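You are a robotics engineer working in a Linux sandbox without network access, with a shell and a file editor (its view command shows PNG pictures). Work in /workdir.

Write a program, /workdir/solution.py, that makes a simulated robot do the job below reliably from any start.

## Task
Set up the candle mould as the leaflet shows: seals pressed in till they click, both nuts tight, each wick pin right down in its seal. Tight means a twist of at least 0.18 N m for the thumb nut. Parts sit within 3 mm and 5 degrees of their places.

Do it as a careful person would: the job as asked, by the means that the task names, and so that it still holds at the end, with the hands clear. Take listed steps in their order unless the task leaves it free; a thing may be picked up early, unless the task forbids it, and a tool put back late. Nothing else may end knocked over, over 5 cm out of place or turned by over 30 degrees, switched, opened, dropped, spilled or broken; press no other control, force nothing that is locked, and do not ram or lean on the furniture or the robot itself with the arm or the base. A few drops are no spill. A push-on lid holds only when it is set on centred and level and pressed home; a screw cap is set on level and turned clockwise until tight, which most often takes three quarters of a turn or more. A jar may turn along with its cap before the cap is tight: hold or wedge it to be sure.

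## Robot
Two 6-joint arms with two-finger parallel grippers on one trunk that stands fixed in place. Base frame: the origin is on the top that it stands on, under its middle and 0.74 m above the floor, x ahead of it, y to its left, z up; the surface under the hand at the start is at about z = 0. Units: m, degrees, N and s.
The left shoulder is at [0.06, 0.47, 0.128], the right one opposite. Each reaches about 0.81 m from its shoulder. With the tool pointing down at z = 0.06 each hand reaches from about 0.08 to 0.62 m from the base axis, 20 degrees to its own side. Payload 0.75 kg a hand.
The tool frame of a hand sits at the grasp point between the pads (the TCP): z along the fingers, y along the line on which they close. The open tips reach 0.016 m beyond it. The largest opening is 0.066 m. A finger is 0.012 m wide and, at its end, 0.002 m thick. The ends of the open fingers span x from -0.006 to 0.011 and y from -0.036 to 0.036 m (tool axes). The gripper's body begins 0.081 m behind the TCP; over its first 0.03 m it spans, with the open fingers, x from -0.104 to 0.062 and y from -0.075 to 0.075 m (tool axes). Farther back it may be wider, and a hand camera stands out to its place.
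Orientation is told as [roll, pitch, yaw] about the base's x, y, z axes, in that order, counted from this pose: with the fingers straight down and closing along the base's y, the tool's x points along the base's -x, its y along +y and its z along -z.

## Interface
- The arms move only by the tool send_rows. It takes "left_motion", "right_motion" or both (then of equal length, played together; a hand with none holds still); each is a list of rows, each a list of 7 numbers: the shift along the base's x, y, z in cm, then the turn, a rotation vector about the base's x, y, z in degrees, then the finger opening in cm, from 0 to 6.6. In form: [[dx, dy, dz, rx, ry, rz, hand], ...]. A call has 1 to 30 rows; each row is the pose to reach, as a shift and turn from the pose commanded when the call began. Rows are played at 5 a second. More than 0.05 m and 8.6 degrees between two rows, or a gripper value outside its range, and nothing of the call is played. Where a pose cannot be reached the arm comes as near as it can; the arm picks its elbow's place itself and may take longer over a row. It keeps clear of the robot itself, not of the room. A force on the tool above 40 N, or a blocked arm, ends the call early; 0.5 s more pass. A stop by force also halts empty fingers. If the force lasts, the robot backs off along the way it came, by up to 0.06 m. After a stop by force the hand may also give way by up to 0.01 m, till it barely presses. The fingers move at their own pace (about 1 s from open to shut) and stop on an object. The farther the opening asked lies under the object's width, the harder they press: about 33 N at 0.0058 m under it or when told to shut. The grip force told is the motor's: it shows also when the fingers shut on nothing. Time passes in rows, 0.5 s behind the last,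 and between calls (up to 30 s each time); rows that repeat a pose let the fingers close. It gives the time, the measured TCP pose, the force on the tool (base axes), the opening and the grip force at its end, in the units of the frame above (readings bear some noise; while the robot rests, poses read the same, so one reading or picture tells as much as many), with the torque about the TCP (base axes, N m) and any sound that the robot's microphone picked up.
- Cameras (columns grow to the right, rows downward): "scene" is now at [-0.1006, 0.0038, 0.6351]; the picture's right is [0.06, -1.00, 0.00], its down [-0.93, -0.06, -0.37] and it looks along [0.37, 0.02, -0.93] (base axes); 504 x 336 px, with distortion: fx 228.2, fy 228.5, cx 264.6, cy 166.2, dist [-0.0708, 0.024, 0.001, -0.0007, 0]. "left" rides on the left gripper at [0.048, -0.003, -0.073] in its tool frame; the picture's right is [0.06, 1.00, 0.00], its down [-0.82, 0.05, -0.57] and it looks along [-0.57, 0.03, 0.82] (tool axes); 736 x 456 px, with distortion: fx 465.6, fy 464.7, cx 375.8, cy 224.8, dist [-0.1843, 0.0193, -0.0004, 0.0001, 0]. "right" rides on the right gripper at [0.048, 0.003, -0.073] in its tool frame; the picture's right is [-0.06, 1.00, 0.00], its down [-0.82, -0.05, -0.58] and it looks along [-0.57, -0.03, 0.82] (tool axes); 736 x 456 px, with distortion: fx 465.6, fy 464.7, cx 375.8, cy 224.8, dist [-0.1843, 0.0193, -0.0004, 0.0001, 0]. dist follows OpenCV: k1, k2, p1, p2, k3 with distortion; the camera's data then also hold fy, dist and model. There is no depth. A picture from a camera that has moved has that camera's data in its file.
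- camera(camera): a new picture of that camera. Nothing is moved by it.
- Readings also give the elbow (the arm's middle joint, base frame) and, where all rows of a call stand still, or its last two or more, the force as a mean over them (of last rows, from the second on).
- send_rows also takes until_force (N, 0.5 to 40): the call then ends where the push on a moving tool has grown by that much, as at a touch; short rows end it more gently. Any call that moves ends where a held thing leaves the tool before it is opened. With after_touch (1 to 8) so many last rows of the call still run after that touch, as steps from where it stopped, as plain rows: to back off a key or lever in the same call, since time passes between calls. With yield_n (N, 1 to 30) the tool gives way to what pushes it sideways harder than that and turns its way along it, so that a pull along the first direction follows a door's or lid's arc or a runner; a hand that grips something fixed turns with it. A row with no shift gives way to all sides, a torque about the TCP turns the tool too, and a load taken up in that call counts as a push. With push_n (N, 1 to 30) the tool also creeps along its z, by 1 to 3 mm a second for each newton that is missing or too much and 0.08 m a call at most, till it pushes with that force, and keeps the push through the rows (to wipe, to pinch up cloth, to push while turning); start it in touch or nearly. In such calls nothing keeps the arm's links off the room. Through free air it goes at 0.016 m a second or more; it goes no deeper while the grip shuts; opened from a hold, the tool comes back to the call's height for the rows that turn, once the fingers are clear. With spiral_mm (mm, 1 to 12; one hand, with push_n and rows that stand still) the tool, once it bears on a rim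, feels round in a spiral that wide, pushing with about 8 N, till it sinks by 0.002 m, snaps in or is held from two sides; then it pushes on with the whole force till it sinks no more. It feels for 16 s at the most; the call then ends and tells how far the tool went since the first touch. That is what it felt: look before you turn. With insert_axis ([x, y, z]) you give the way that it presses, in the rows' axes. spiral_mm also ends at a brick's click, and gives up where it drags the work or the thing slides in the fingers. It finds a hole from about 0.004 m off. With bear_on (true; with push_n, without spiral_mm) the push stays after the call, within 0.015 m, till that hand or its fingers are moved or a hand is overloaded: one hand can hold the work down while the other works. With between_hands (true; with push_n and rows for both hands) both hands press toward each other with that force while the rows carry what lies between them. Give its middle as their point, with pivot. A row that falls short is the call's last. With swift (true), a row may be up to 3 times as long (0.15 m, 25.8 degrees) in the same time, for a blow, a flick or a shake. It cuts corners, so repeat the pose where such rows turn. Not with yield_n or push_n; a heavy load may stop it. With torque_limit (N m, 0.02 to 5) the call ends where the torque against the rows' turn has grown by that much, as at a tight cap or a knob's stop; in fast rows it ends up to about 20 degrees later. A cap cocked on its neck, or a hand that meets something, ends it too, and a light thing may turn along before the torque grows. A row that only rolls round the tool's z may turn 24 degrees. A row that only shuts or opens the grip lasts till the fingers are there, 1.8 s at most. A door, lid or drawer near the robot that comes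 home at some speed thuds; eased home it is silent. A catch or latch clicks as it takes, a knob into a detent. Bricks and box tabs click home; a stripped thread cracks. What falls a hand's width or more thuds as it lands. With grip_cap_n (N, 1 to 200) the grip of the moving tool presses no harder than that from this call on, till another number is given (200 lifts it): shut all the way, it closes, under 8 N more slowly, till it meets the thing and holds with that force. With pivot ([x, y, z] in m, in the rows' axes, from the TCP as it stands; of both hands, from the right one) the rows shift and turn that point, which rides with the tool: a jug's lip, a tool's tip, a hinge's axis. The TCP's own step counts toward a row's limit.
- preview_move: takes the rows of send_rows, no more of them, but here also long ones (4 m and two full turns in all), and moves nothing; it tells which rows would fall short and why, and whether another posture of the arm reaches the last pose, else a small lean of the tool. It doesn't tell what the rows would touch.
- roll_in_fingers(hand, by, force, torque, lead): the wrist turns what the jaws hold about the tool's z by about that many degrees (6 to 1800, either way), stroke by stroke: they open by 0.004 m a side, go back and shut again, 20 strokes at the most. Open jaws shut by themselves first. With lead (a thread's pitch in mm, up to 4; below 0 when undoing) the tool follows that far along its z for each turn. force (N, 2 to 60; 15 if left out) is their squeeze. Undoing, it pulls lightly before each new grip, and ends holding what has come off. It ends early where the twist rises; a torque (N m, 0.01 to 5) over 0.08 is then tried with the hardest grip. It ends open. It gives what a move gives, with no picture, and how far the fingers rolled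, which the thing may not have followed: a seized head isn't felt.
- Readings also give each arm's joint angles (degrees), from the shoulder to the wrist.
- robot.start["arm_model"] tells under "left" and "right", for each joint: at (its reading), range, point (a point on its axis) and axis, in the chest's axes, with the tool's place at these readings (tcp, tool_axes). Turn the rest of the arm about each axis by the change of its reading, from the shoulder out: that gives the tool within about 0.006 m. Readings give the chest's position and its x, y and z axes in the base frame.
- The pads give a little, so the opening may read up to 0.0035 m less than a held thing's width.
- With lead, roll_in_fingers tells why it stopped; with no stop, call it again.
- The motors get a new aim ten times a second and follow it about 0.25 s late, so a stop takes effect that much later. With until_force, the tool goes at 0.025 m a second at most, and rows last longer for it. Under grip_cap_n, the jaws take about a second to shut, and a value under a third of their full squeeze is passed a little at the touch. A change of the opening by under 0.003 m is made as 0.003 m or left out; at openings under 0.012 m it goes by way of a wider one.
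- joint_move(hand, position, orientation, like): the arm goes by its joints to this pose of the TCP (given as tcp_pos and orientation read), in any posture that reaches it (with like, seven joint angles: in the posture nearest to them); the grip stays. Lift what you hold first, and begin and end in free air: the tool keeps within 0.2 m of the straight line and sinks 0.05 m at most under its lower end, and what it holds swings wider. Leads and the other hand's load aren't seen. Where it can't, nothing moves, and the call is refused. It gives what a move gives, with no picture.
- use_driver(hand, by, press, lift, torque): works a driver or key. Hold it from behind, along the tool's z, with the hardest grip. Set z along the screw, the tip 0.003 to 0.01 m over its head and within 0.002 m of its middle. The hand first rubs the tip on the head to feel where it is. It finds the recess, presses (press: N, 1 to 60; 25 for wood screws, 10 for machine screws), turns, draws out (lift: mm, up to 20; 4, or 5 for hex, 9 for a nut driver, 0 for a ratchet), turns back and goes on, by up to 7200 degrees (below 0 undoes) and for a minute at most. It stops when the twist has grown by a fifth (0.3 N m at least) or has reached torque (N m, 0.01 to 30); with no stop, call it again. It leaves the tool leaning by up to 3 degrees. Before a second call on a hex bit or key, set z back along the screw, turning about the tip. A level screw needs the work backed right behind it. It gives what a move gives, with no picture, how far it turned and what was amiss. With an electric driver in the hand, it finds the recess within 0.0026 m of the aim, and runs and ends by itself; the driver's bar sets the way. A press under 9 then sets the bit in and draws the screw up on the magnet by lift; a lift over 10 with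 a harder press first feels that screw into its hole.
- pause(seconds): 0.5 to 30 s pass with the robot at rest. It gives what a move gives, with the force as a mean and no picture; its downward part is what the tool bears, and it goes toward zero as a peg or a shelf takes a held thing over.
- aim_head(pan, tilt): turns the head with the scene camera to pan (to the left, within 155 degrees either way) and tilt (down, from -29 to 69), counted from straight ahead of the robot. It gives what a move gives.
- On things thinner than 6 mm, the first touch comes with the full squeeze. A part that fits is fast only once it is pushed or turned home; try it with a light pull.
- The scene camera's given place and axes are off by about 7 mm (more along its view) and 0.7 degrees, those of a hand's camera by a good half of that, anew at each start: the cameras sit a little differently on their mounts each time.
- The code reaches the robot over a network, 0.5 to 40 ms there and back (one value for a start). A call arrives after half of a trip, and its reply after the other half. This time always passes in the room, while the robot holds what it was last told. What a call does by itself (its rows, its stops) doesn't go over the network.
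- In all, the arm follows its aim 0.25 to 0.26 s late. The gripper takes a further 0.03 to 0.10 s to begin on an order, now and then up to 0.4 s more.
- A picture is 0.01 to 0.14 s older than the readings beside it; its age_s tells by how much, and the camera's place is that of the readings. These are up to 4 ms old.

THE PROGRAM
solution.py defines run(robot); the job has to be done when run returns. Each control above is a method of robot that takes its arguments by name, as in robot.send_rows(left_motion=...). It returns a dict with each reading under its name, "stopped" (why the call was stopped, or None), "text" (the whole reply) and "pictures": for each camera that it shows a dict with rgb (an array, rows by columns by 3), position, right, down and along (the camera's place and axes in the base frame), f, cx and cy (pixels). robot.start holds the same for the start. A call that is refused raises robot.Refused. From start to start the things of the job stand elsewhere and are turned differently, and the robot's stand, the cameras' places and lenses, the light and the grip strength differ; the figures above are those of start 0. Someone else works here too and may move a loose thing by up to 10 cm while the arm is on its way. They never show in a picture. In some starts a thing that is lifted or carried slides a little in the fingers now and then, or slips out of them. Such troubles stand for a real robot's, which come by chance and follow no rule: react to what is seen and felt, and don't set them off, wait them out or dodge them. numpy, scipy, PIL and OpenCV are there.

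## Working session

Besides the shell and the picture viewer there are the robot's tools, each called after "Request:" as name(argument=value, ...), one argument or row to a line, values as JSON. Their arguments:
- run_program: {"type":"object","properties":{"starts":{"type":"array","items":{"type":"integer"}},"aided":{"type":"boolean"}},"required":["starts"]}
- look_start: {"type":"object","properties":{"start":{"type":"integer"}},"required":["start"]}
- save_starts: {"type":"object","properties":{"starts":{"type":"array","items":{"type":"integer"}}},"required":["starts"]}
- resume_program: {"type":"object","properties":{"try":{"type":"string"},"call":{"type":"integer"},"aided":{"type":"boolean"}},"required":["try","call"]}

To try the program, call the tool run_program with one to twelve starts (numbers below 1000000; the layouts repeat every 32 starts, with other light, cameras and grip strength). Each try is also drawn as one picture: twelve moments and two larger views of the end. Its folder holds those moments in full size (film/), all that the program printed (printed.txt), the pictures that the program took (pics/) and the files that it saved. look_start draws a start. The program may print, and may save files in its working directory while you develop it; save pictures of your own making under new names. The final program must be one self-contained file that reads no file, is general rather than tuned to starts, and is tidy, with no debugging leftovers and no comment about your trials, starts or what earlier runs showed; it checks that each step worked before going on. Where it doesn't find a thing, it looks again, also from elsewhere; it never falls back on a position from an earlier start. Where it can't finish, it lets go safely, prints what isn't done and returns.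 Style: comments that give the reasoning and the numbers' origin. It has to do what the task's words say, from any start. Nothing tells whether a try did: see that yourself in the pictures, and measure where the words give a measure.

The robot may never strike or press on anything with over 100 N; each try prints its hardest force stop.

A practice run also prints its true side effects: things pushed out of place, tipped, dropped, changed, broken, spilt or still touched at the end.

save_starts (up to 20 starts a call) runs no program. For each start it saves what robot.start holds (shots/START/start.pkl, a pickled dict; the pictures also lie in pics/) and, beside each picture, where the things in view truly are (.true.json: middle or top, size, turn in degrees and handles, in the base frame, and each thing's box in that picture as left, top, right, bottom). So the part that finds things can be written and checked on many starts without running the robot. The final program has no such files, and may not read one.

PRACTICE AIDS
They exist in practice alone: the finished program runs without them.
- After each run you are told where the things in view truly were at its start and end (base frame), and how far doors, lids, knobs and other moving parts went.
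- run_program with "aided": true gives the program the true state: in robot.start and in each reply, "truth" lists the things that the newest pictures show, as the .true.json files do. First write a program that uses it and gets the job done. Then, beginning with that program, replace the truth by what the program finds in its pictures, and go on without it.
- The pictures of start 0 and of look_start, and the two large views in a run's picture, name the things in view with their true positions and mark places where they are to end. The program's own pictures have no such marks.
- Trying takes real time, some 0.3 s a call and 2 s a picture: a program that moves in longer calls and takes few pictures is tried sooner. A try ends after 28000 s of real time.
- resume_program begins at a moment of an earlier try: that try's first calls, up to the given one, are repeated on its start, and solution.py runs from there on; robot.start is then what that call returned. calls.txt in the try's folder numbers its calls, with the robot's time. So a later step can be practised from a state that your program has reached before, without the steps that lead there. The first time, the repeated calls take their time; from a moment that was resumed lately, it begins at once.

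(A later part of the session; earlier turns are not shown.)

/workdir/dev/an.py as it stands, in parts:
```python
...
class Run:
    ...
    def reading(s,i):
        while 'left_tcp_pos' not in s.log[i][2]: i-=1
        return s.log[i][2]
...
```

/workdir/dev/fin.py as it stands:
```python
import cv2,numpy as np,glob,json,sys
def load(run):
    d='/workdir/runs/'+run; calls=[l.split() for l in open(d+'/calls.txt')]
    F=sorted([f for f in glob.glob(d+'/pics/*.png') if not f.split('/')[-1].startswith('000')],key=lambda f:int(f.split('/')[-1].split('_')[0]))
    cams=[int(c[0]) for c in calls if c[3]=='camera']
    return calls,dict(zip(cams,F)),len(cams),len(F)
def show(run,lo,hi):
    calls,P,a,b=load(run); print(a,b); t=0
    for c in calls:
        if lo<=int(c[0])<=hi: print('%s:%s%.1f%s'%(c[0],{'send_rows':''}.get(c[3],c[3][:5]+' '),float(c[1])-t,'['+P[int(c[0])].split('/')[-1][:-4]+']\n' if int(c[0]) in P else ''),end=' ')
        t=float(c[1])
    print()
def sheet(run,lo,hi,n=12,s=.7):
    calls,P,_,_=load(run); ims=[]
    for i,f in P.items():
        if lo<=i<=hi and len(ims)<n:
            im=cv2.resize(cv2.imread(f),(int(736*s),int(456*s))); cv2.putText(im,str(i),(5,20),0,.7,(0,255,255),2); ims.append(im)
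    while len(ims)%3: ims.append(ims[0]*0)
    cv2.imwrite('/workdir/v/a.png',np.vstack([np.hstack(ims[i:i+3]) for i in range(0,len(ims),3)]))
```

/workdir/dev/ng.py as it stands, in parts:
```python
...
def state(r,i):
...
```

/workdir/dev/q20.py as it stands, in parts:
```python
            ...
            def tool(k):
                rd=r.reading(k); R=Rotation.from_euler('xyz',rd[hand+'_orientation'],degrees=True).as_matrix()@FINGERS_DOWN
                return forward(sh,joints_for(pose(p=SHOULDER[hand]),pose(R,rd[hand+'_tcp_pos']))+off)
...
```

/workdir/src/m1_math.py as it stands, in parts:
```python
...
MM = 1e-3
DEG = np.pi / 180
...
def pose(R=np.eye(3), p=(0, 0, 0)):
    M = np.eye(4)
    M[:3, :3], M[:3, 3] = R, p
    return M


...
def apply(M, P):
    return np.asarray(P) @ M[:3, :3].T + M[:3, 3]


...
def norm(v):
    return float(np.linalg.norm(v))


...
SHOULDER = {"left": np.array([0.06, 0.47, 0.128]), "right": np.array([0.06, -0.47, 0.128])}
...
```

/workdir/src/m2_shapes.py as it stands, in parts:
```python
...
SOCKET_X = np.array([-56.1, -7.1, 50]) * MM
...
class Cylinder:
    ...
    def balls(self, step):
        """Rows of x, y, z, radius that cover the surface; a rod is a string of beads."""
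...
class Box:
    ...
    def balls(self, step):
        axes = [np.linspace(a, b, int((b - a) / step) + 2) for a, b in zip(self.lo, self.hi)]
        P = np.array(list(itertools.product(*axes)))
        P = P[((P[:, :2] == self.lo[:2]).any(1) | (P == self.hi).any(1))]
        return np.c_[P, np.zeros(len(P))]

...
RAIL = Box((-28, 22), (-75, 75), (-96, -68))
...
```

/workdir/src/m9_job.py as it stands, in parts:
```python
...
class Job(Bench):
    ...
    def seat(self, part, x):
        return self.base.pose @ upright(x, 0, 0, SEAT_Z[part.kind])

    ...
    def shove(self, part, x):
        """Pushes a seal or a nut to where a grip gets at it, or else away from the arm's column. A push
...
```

```bash
cd /workdir/dev; python3 -c "
from fin import *
show('048_start153',272,332); show('048_start147',100,200); show('048_start154',630,744)
sheet('048_start153',272,332,6,.6)
"; cp ../v/a.png ../v/b.png;  python3 -c "
from fin import *
import shutil
sheet('048_start154',640,744,9,.6)
a=cv2.imread('/workdir/v/a.png'); b=cv2.imread('/workdir/v/b.png'); cv2.imwrite('/workdir/v/a.png',np.vstack([b,a]))
"
```

```text
82 82
272:previ 0.0 273:previ 0.0 274:previ 0.3 275:previ 0.0 276:3.5 277:camer 0.0[314_right]
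 278:1.1 279:2.4 280:1.7 281:1.7 282:1.8 283:1.3 284:2.4 285:3.3 286:camer 0.0[323_right]
 287:1.6 288:1.8 289:1.7 290:1.7 291:2.4 292:1.9 293:1.6 294:1.9 295:1.3 296:2.0 297:pause 2.0 298:3.9 299:joint 0.8 300:3.2 301:camer 0.0[339_left]
 302:3.5 303:previ 0.0 304:3.7 305:camer 0.0[343_right]
 306:1.1 307:2.3 308:1.8 309:1.7 310:1.9 311:1.7 312:1.3 313:1.4 314:0.9 315:0.7 316:1.2 317:1.9 318:previ 7.5 319:1.8 320:camer 0.0[359_right]
 321:1.1 322:2.3 323:1.8 324:1.3 325:1.4 326:0.9 327:0.7 328:1.2 329:1.7 330:previ 5.1 331:1.6 332:camer 0.0[372_right]
 
68 68
100:1.8 101:1.7 102:2.3 103:2.2 104:2.5 105:0.7 106:2.0 107:1.9 108:4.7 109:3.7 110:camer 0.0[136_right]
 111:4.8 112:previ 0.1 113:previ 0.0 114:4.4 115:camer 0.0[142_left]
 116:1.9 117:2.1 118:1.8 119:1.7 120:1.7 121:2.0 122:2.4 123:3.6 124:camer 0.0[152_left]
 125:1.7 126:1.7 127:1.7 128:1.7 129:1.8 130:2.3 131:2.1 132:0.7 133:1.8 134:1.9 135:4.9 136:0.7 137:3.6 138:camer 0.0[167_right]
 139:5.0 140:previ 0.1 141:previ 0.0 142:5.0 143:camer 0.0[173_left]
 144:1.5 145:2.1 146:1.8 147:1.7 148:1.7 149:1.3 150:2.4 151:2.9 152:camer 0.0[182_left]
 153:1.6 154:1.7 155:1.7 156:1.7 157:1.8 158:1.3 159:0.9 160:0.7 161:1.6 162:2.1 163:5.5 164:previ 0.0 165:previ 0.0 166:3.9 167:camer 0.0[199_right]
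 168:1.9 169:2.1 170:1.9 171:1.3 172:1.4 173:1.3 174:1.3 175:1.3 176:1.4 177:1.3 178:1.1 179:1.4 180:camer 0.0[212_right]
 181:camer 0.3[213_scene]
 182:1.2 183:1.7 184:1.7 185:1.8 186:1.7 187:0.7 188:1.9 189:2.2 190:2.7 191:camer 0.0[223_right]
 192:previ 1.0 193:previ 0.1 194:5.7 195:0.9 196:camer 0.0[229_right]
 197:1.8 198:2.1 199:1.4 200:2.3 
84 84
630:2.4 631:1.3 632:1.4 633:0.9 634:0.8 635:1.1 636:2.2 637:previ 0.5 638:previ 0.0 639:1.5 640:camer 0.0[692_left]
 641:1.1 642:2.3 643:1.8 644:1.3 645:1.4 646:1.4 647:1.3 648:1.4 649:1.3 650:1.3 651:1.4 652:1.3 653:1.2 654:5.7 655:4.5 656:1.6 657:camer 0.0[710_left]
 658:1.9 659:1.7 660:1.8 661:1.7 662:1.8 663:1.8 664:1.7 665:1.8 666:1.5 667:2.4 668:2.1 669:2.2 670:3.6 671:0.7 672:1.1 673:2.0 674:4.2 675:camer 0.0[728_left]
 676:previ 0.7 677:previ 0.1 678:4.9 679:0.8 680:camer 0.0[733_left]
 681:1.1 682:2.4 683:1.7 684:1.8 685:1.7 686:1.4 687:1.3 688:1.4 689:1.3 690:1.4 691:1.3 692:1.4 693:1.3 694:1.2 695:4.3 696:camer 0.0[750_left]
 697:1.8 698:1.7 699:1.8 700:1.7 701:1.8 702:2.5 703:2.4 704:2.3 705:3.8 706:0.8 707:1.1 708:2.0 709:4.1 710:camer 0.0[764_left]
 711:previ 0.7 712:previ 0.1 713:4.5 714:camer 0.0[768_left]
 715:1.1 716:2.3 717:1.2 718:1.3 719:1.4 720:1.3 721:1.4 722:1.3 723:1.4 724:1.1 725:4.3 726:camer 0.1[780_left]
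 727:2.1 728:1.8 729:1.7 730:1.8 731:1.7 732:1.8 733:1.7 734:2.4 735:2.4 736:2.3 737:3.8 738:0.7 739:1.2 740:1.9 741:4.8 742:0.9 743:camer 0.0[798_left]
 744:3.3 
```

View /workdir/v/a.png

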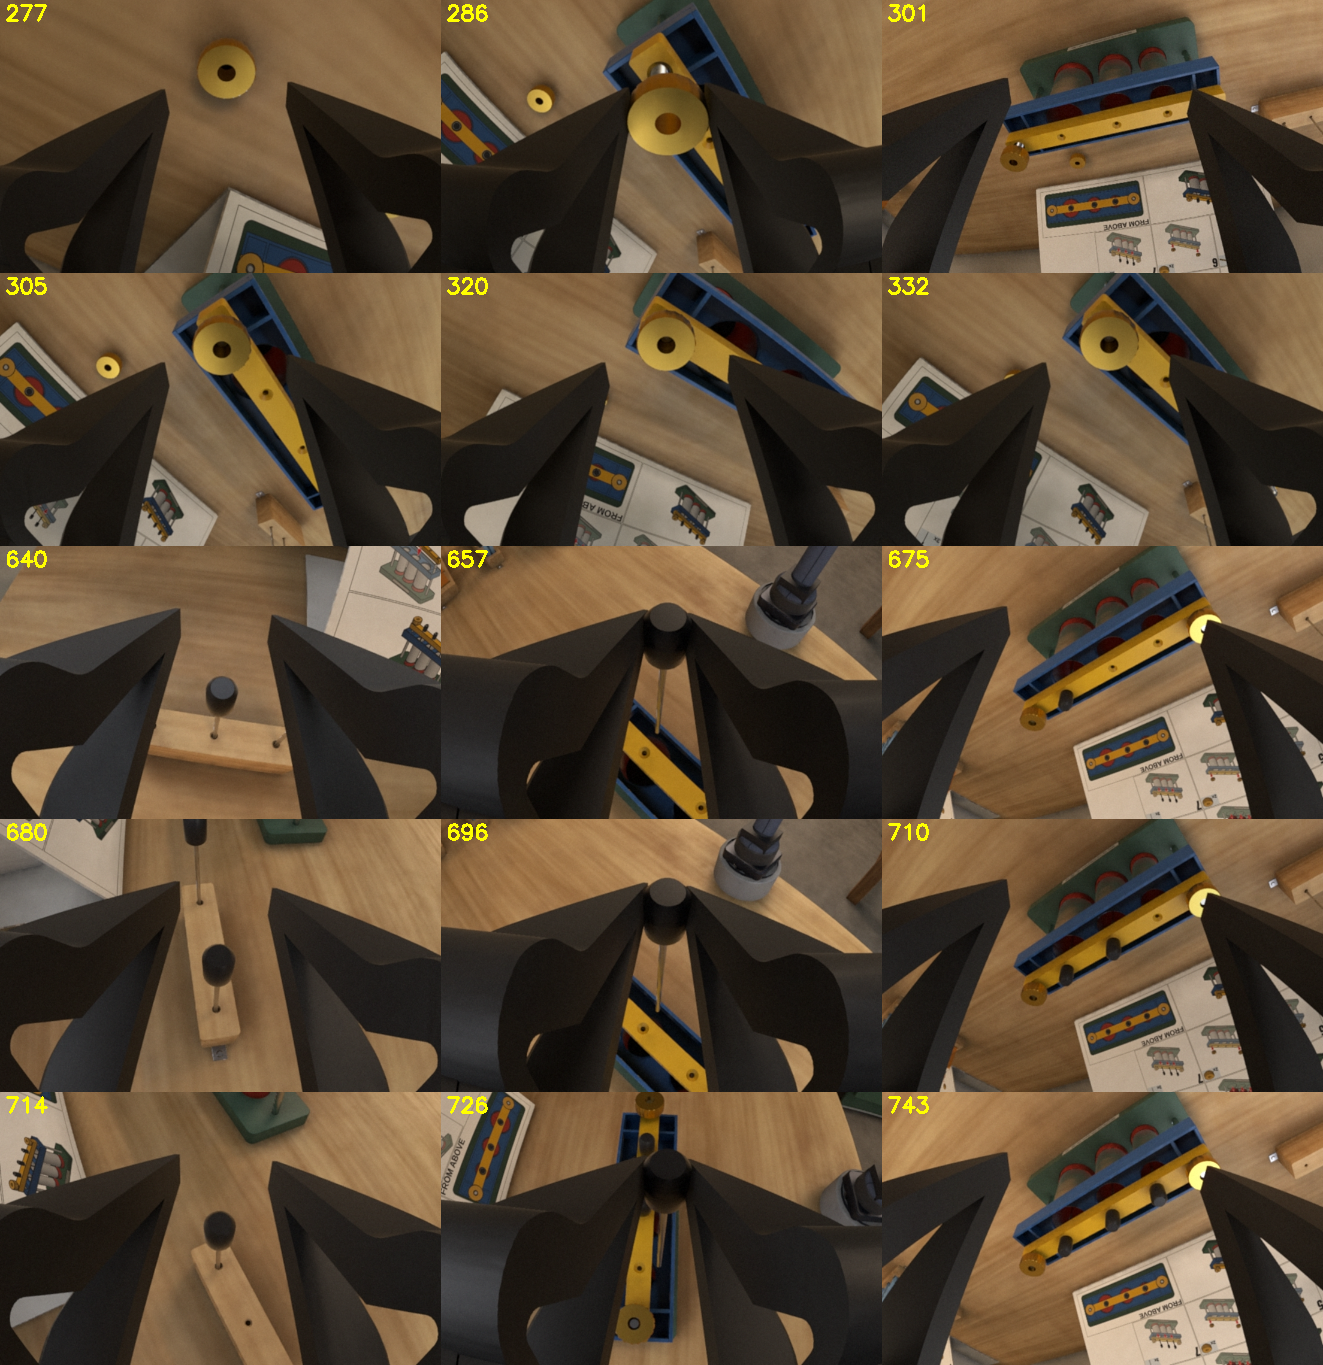

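```bash
cd /workdir/dev; python3 -c "
from fin import *
show('048_start192',100,152)
"; ls ../runs/048_start192/film; cat > q22.py <<'E'
from ng import *
r=Run('047_start160'); job,j=state(r,102)
for k in (0,2): p=job.kit[k]; p.pose=job.seat(p,SOCKET_X[k]); p.placed=True
part=job.kit[1]; arm=job.arms[0]; print(part.pose[:3,3])
RP=RAIL.balls(.01)[:,:3]
rail=lambda M: np.linalg.norm(apply(M,RP)[:,:2]-SHOULDER['left'][:2],axis=1).min()/MM
job.link.latest=r.reading(104)
thr=118
job.allowed=lambda s: rail(s.tool)>thr or s.arm.hand!='left'
arm.allows=lambda q: rail(arm.tool(q))>thr
def move(path):
    for q in path: M=arm.tool(q); print('   ',(q/DEG).round(0),M[:3,3].round(3),'rail %.0f z %.0f'%(rail(M),apply(M,RP)[:,2].min()/MM))
    raise SystemExit
arm.move=move; job.make_way_for=lambda a:None
job.shove(part,SOCKET_X[1])
E
python3 q22.py
```

```text
26 26
100:1.8 101:1.7 102:1.8 103:2.3 104:2.1 105:2.6 106:0.9 107:1.8 108:1.9 109:4.8 110:4.6 111:2.1 112:camer 0.1[136_right]
 113:26.7 114:2.2 115:previ 0.0 116:previ 1.8 117:previ 0.0 118:previ 0.0 119:previ 1.9 120:previ 0.0 121:previ 0.1 122:previ 1.1 123:previ 0.0 124:previ 0.0 125:previ 0.1 126:previ 1.5 127:previ 0.0 128:previ 4.5 129:previ 0.0 130:previ 0.0 131:previ 0.0 132:previ 0.1 133:previ 0.0 134:3.8 135:previ 27.4 136:previ 0.1 137:previ 0.0 138:previ 0.0 139:previ 0.1 140:previ 0.0 141:1.0 142:previ 27.5 143:previ 0.1 144:previ 0.0 145:previ 0.0 146:previ 0.0 147:previ 0.1 148:previ 0.0 149:previ 0.0 150:4.1 151:joint 0.7 
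00_0s.png
01_10s.png
02_31s.png
03_45s.png
04_68s.png
05_100s.png
06_144s.png
07_214s.png
08_254s.png
09_288s.png
10_348s.png
11_427s.png
[ 0.    0.34 -0.  ]
    [ -3. -19.  94.  -1. 107.  -6.] [0.3  0.46 0.31] rail 219 z 375
    [ -7. -18.  98.  -2. 106. -16.] [0.3  0.43 0.28] rail 214 z 346
    [-12. -16. 102.  -4. 104. -26.] [0.29 0.41 0.26] rail 203 z 318
    [-16. -15. 106.  -6. 103. -36.] [0.28 0.39 0.23] rail 191 z 288
    [-21. -14. 110.  -7. 101. -46.] [0.26 0.37 0.21] rail 181 z 258
    [-25. -12. 113.  -9. 100. -55.] [0.24 0.35 0.19] rail 172 z 230
    [-29. -11. 117. -10.  99. -64.] [0.22 0.34 0.17] rail 165 z 203
    [-33. -10. 120. -11.  98. -72.] [0.2  0.33 0.16] rail 160 z 178
    [-37.  -9. 123. -13.  97. -81.] [0.18 0.32 0.14] rail 156 z 156
    [-40.  -8. 126. -14.  95. -89.] [0.16 0.32 0.13] rail 145 z 136
    [-44.  -7. 129. -15.  94. -97.] [0.14 0.32 0.12] rail 136 z 118
    [ -47.   -6.  132.  -17.   93. -104.] [0.12 0.32 0.11] rail 130 z 104
    [ -51.   -5.  135.  -18.   92. -111.] [0.1  0.33 0.1 ] rail 127 z 90
    [ -54.   -4.  138.  -19.   91. -119.] [0.08 0.33 0.09] rail 126 z 76
    [ -57.   -3.  140.  -20.   90. -125.] [0.06 0.34 0.08] rail 127 z 64
    [ -60.   -2.  143.  -21.   89. -132.] [0.04 0.35 0.08] rail 126 z 55
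    [ -62.   -1.  144.  -22.   89. -136.] [0.04 0.36 0.07] rail 123 z 51
```

View /workdir/runs/048_start192/film.png

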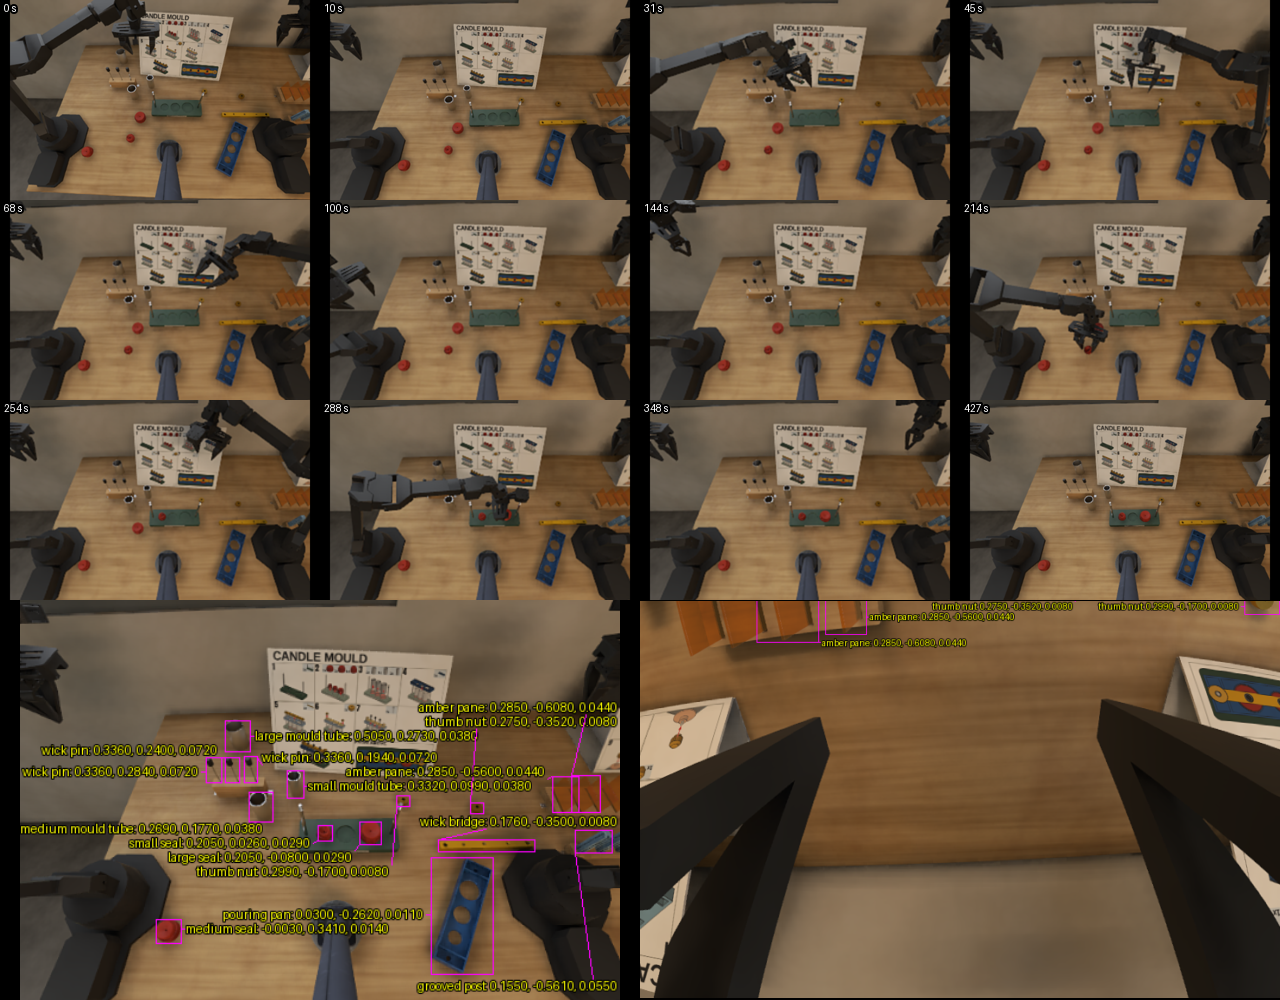

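```bash
cd /workdir && wc -l src/*.py && cat src/m3_arm.py
```

```text
   203 src/m1_math.py
   297 src/m2_shapes.py
   265 src/m3_arm.py
   134 src/m4_plan.py
   325 src/m5_see.py
   110 src/m6_eyes.py
   144 src/m7_search.py
   331 src/m8_bench.py
   714 src/m9_job.py
  2523 total
# ---------------------------------------------------------------------------
# Moving an arm
# ---------------------------------------------------------------------------

# Joint stiffness in N m per radian, from the torque read against the lag while pressing.
STIFFNESS = np.array([80, 240, 240, 60, 80, 25])
ROLL = np.eye(6)[5]
# The controller passes over changes of aim under about 2 mm and half a degree, so a fine step
# is made in rows of (share of the step, roll in degrees): the roll makes it take note of each.
FINE_STEP = ((0.25, 1.5), (0.5, -1.5), (0.75, 1.5), (1, -1.5), (1, 0), (1, 0))


def dead_band(shoulder, q):
    """How far a joint's aim has to lie from the joint before it moves down (row 0) or up
    (row 1). The band's middle and width grow with the weight on the joint; the factors
    (degrees, degrees per N m) were fitted to slow steps all over the workspace."""
    points, axes, tool = skeleton(shoulder, q)
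    masses = [(1, 0.79, (points[1] + 2 * points[2]) / 3),
              (2, 0.73, points[2] + 0.62 * (points[4] - points[2])),
              (4, 0.72, apply(tool, (-0.007, 0, -0.104)))]
    load = sum((np.arange(6) <= last) * (axes * np.cross(centre - points, (0, 0, -9.81 * mass))).sum(1)
               for last, mass, centre in masses)
    middle = -load * (0, 0.145, 0.135, 0.65, 0.25, 0)
    half = (0.14, 0.19, 0.08, 0.1, 0.16, 0.1) + np.abs(load) * (0, 0.087, 0.09, 0, 0, 0)
    return np.array([middle - half, middle + half]) * DEG


class Arm:
    """All poses and joint angles here are true ones: readings plus the offsets found by
    calibration. Only `aim`, the pose last commanded, is in the controller's terms."""

    def __init__(self, link, hand):
        self.link, self.hand = link, hand
        self.nominal = self.shoulder = pose(p=SHOULDER[hand])
        self.offset = np.zeros(6)
        self.opening = OPEN
        self.aim = None
        self.mount = self.mount_by_fingers = self.mount_information = None
        # The part in the fingers, the grip it was taken with, and the tool's pose in its frame.
        self.load = self.grip = self.grasp = None

    def body(self):
        if self.load:
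            return Body(self.grip.width, self.load, self.grasp)
        return Body(max(self.opening, self.read("opening")))

    def read(self, name):
        return self.link.latest[f"{self.hand}_{name}"]

    def q_read(self):
        R = Rotation.from_euler("xyz", self.read("orientation"), degrees=True).as_matrix()
        return joints_for(self.nominal, pose(R @ FINGERS_DOWN, self.read("tcp_pos")))

    def q(self):
        return self.q_read() + self.offset

    def tool(self, q=None):
        return forward(self.shoulder, self.q() if q is None else q)

    def reach(self, M):
        """Joint angles for a tool pose, or None if they are out of range."""
        q = joints_for(self.shoulder, M)
        return q if q is not None and leeway(self.hand, q - self.offset).min() > 0 else None

    def band(self, q):
        return dead_band(self.shoulder, q)

    def take_charge(self, q=None):
        """Rows count from the commanded pose, which no reading tells. A joint move sets it."""
        q = self.q() if q is None else q
        aim = q - self.offset + self.band(q).mean(0)
        M = forward(self.nominal, aim)
        angles = Rotation.from_matrix(M[:3, :3] @ FINGERS_DOWN).as_euler("xyz", degrees=True)
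        self.link.call("joint_move", hand=self.hand, position=M[:3, 3].tolist(),
                       orientation=angles.tolist())
        self.aim = aim

    def rows(self, start, aims):
        """Past half a circle the rotation vector has to grow on, or the wrist would swing back."""
        rows, turn = [], np.zeros(3)
        for aim in aims:
            shift, short = np.split(gap(forward(self.nominal, start), forward(self.nominal, aim)), 2)
            long = short * (1 - 2 * np.pi / max(norm(short), 1e-9))
            turn = short if norm(short - turn) <= norm(long - turn) else long
            rows.append([*(shift * 100).tolist(), *(turn / DEG).tolist(), self.opening * 100])
        return {f"{self.hand}_motion": rows}

    def allows(self, q):
        """Asks the controller whether it would let the arm come down to q."""
        start, goal = self.q_read(), q - self.offset
        above = np.r_[goal[0], np.array([-10, 90, 0, 100]) * DEG, goal[5]]
        aims = [*np.linspace(start, above, 6)[1:], *np.linspace(above, goal, 5)[1:]]
        reply = self.link.call("preview_move", **self.rows(start if self.aim is None else self.aim, aims))
        short_rows, _, reason = reply.get(f"{self.hand} hand would fall short", "").partition("(")
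        # q is within the joints' ranges, so a joint at its end only means that the preview took a wrong turn.
        return str(len(aims)) not in short_rows or "at its end" in reason

    def play(self, aims, **options):
        """Sends joint aims as rows. Returns False if the robot did not get through them."""
        if self.aim is None:
            # The last call was cut short, which leaves the command about where the arm is.
            start = self.q_read()
        else:
            start = self.aim
        # send_rows refuses steps over 5 cm or 8.6 degrees (24 for a pure roll); those are split.
        steps = []
        for a, b in zip([start] + aims, aims):
            d = gap(forward(self.nominal, a), forward(self.nominal, b))
            widest = 23 * DEG if np.allclose(a[:5], b[:5]) else 8 * DEG
            n = int(max(norm(d[:3]) / 0.047, norm(d[3:]) / widest)) + 1
            steps += [a + (b - a) * k / n for k in range(1, n + 1)]
        # Twenty rows turn less than half a circle, within which rotation vectors blend well.
        for k in range(0, len(steps), 20):
            reply = self.link.call("send_rows", **self.rows(start, steps[k:k + 20]), **options)
            if reply["stopped"] or any("out of reach" in key for key in reply):
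                self.aim = None
                return False
            start = steps[k:k + 20][-1]
        if self.aim is not None:
            self.aim = start
        return True

    def lag(self):
        return self.band(self.q()).mean(0) if self.aim is None else self.aim - self.q_read()

    def aims_for(self, path, push=None):
        """Each joint's aim leads it along the path by the edge of its dead band. push holds a
        joint torque for each row, which is made by aiming beyond."""
        here = self.q()
        lag = np.clip(self.lag(), *self.band(here))
        heading, aims = np.zeros(6), []
        for k, q in enumerate(path):
            moving = np.abs(q - here) > 0.03 * DEG
            heading = np.where(moving, np.sign(q - here), heading)
            here = np.where(moving, q, here)
            spring = 0 if push is None else push[k] / STIFFNESS
            side = np.where(np.abs(spring) > 0.05 * DEG, np.sign(spring), heading)
            low, high = self.band(q)
            aims.append(q - self.offset + spring + np.where(side > 0, high, np.where(side < 0, low, lag)))
        return aims

    def follow(self, path, push=None, hold=1):
        """Goes through the joint angles in path, one a row."""
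        aims = self.aims_for(path, push)
        return self.play(aims + aims[-1:] * hold)

    def move(self, path):
        """follow in free air."""
        if not self.follow(path):
            raise Trouble(f"the {self.hand} arm was stopped")
        if self.aim is None:
            self.take_charge(path[-1])

    def spaced(self, corners, pace=1.0):
        """Rows along a polyline in joint space, easing in and out at each corner. At full pace
        a row is 4 cm or 7 degrees, just within the limits of send_rows."""
        path = []
        for a, b in zip(corners, corners[1:]):
            s = np.linspace(0, 1, 25)
            poses = [self.tool(a + t * (b - a)) for t in s]
            steps = [gap(m, n) for m, n in zip(poses, poses[1:])]
            cost = np.cumsum([0] + [max(norm(d[:3]) / 0.04, norm(d[3:]) / (7 * DEG), 1e-9) for d in steps]) / pace
            n = int(np.ceil(cost[-1])) + 1
            rate = np.minimum(np.minimum(np.arange(n) + 1, n - np.arange(n)) / 2, 1)
            path += [a + t * (b - a) for t in np.interp(np.cumsum(rate) / rate.sum() * cost[-1], cost, s)]
        return path

    def line(self, goal, step, start=None):
        """Joint angles along the straight way to a tool pose, `step` metres apart."""
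        start = self.tool() if start is None else start
        d = gap(start, goal)
        n = int(max(norm(d[:3]) / step, norm(d[3:]) / (5 * DEG))) + 1
        path = [joints_for(self.shoulder, nudged(start, d * k / n)) for k in range(1, n + 1)]
        if any(q is None for q in path):
            raise Trouble(f"out of the {self.hand} arm's reach")
        return path

    def glide(self, goal, step=10 * MM):
        self.move(self.line(goal, step))

    def ease(self, goal):
        """Goes straight up or down a centimetre at a time, which is a force of under 20 N if
        the held part sticks. Returns False if it does."""
        way = goal[2, 3] - self.tool()[2, 3]
        while abs(way) > 10 * MM:
            self.glide(raised(goal, np.sign(way) * 10 * MM - way), 4 * MM)
            way, before = goal[2, 3] - self.tool()[2, 3], way
            self.link.note("ease", self.hand, before / MM, way / MM, self.read("force"))  # DEV
            if abs(way) > abs(before) - 2.5 * MM:
                return False
        self.glide(goal, 4 * MM)
        return True

    def settle(self, goal, spot, within, lever=0.04):
        """Brings a spot, given in the tool frame, to where it is at the goal pose. Height matters
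        less, and a turn counts as at the end of the lever. Small steps are made without the
        shoulder, which has the most friction. Each step scatters by about a millimetre, so from
        the third on twice the miss will do."""
        weight = np.array([1, 1, 0.3, lever, lever, lever])
        for k in itertools.count():
            q, now = self.q(), self.tool()
            at = apply(now, spot)
            miss = np.r_[apply(goal, spot) - at, gap(now, goal)[3:]] * weight
            if k == 8 or max(norm(miss[:2]), abs(miss[2]), norm(miss[3:])) < within * (1 + (k > 2)):
                self.link.note("settle", self.hand, k, miss / weight)  # DEV
                return
            J = jacobian(self.shoulder, q, at) * weight[:, None]
            for used in (np.arange(6) != 1, np.ones(6)):
                step = np.linalg.solve((J * used).T @ (J * used) + 1e-5 * np.eye(6), (J * used).T @ miss)
                if norm(miss - J @ step) < 0.7 * within:
                    break
            if self.aim is None:
                self.take_charge()
            # At rest in free air the aim lies within the dead band; a record of it that doesn't is off.
            self.aim = self.q_read() + np.clip(self.lag(), *self.band(q))
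            change = self.aims_for([q + step])[0] - self.aim
            if not self.play([self.aim + share * change + roll * DEG * ROLL for share, roll in FINE_STEP]):
                raise Trouble(f"the {self.hand} arm was stopped")

    def press(self, goal, force, step=2 * MM, hold=2):
        """Goes straight to goal and there builds up a force (a vector, N) by aiming beyond it
        as far as the soft joints yield under that force, so that it has no sideways part."""
        path = self.line(goal, step)
        torque = jacobian(self.shoulder, path[-1])[:3].T @ force
        ramp = int(norm(force) / 4) + 1
        push = [0 * torque] * len(path) + [torque * k / ramp for k in range(1, ramp + 1)]
        return self.follow(path + path[-1:] * ramp, push, hold)

    def roll(self, angle, **options):
        """Turns the last joint alone, clockwise as the hand looks if positive, in calls of less
        than half a circle. The other joints are aimed at the middles of their dead bands, or the
        roll would shake them on. Returns False if the turn was stopped."""
        if self.aim is None:
            self.take_charge()
        start, pieces = np.r_[(self.q_read() + self.band(self.q()).mean(0))[:5], self.aim[5]], int(abs(angle) / (161 * DEG)) + 1
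        first = [start + np.clip(angle, -6 * DEG, 6 * DEG) * ROLL] * bool(abs(angle) > 6 * DEG)
        for piece in range(pieces):
            if not self.play(first * (piece == 0) + [start + angle * (piece + 1) / pieces * ROLL] * 2, **options):
                self.take_charge()
                return False
        return True

    def set_fingers(self, opening, **options):
        self.opening = float(np.clip(opening, 0, OPEN))
        aim = self.q_read() if self.aim is None else self.aim
        self.play([aim] * 2, **options)


class Link:
    """The robot, with the newest readings kept at hand."""

    def __init__(self, robot):
        self.robot, self.latest, self.sounds = robot, robot.start, []
        self.note = getattr(robot, "note", lambda *a: None)  # DEV

    def call(self, name, **arguments):
        try:
            reply = getattr(self.robot, name)(**arguments)
        except self.robot.Refused as refusal:
            raise Trouble(f"{name} was refused: {refusal}") from refusal
        if "left_tcp_pos" in reply:
            self.latest = reply
        if reply.get("heard"):
            self.sounds.append(reply["heard"])
        return reply
```

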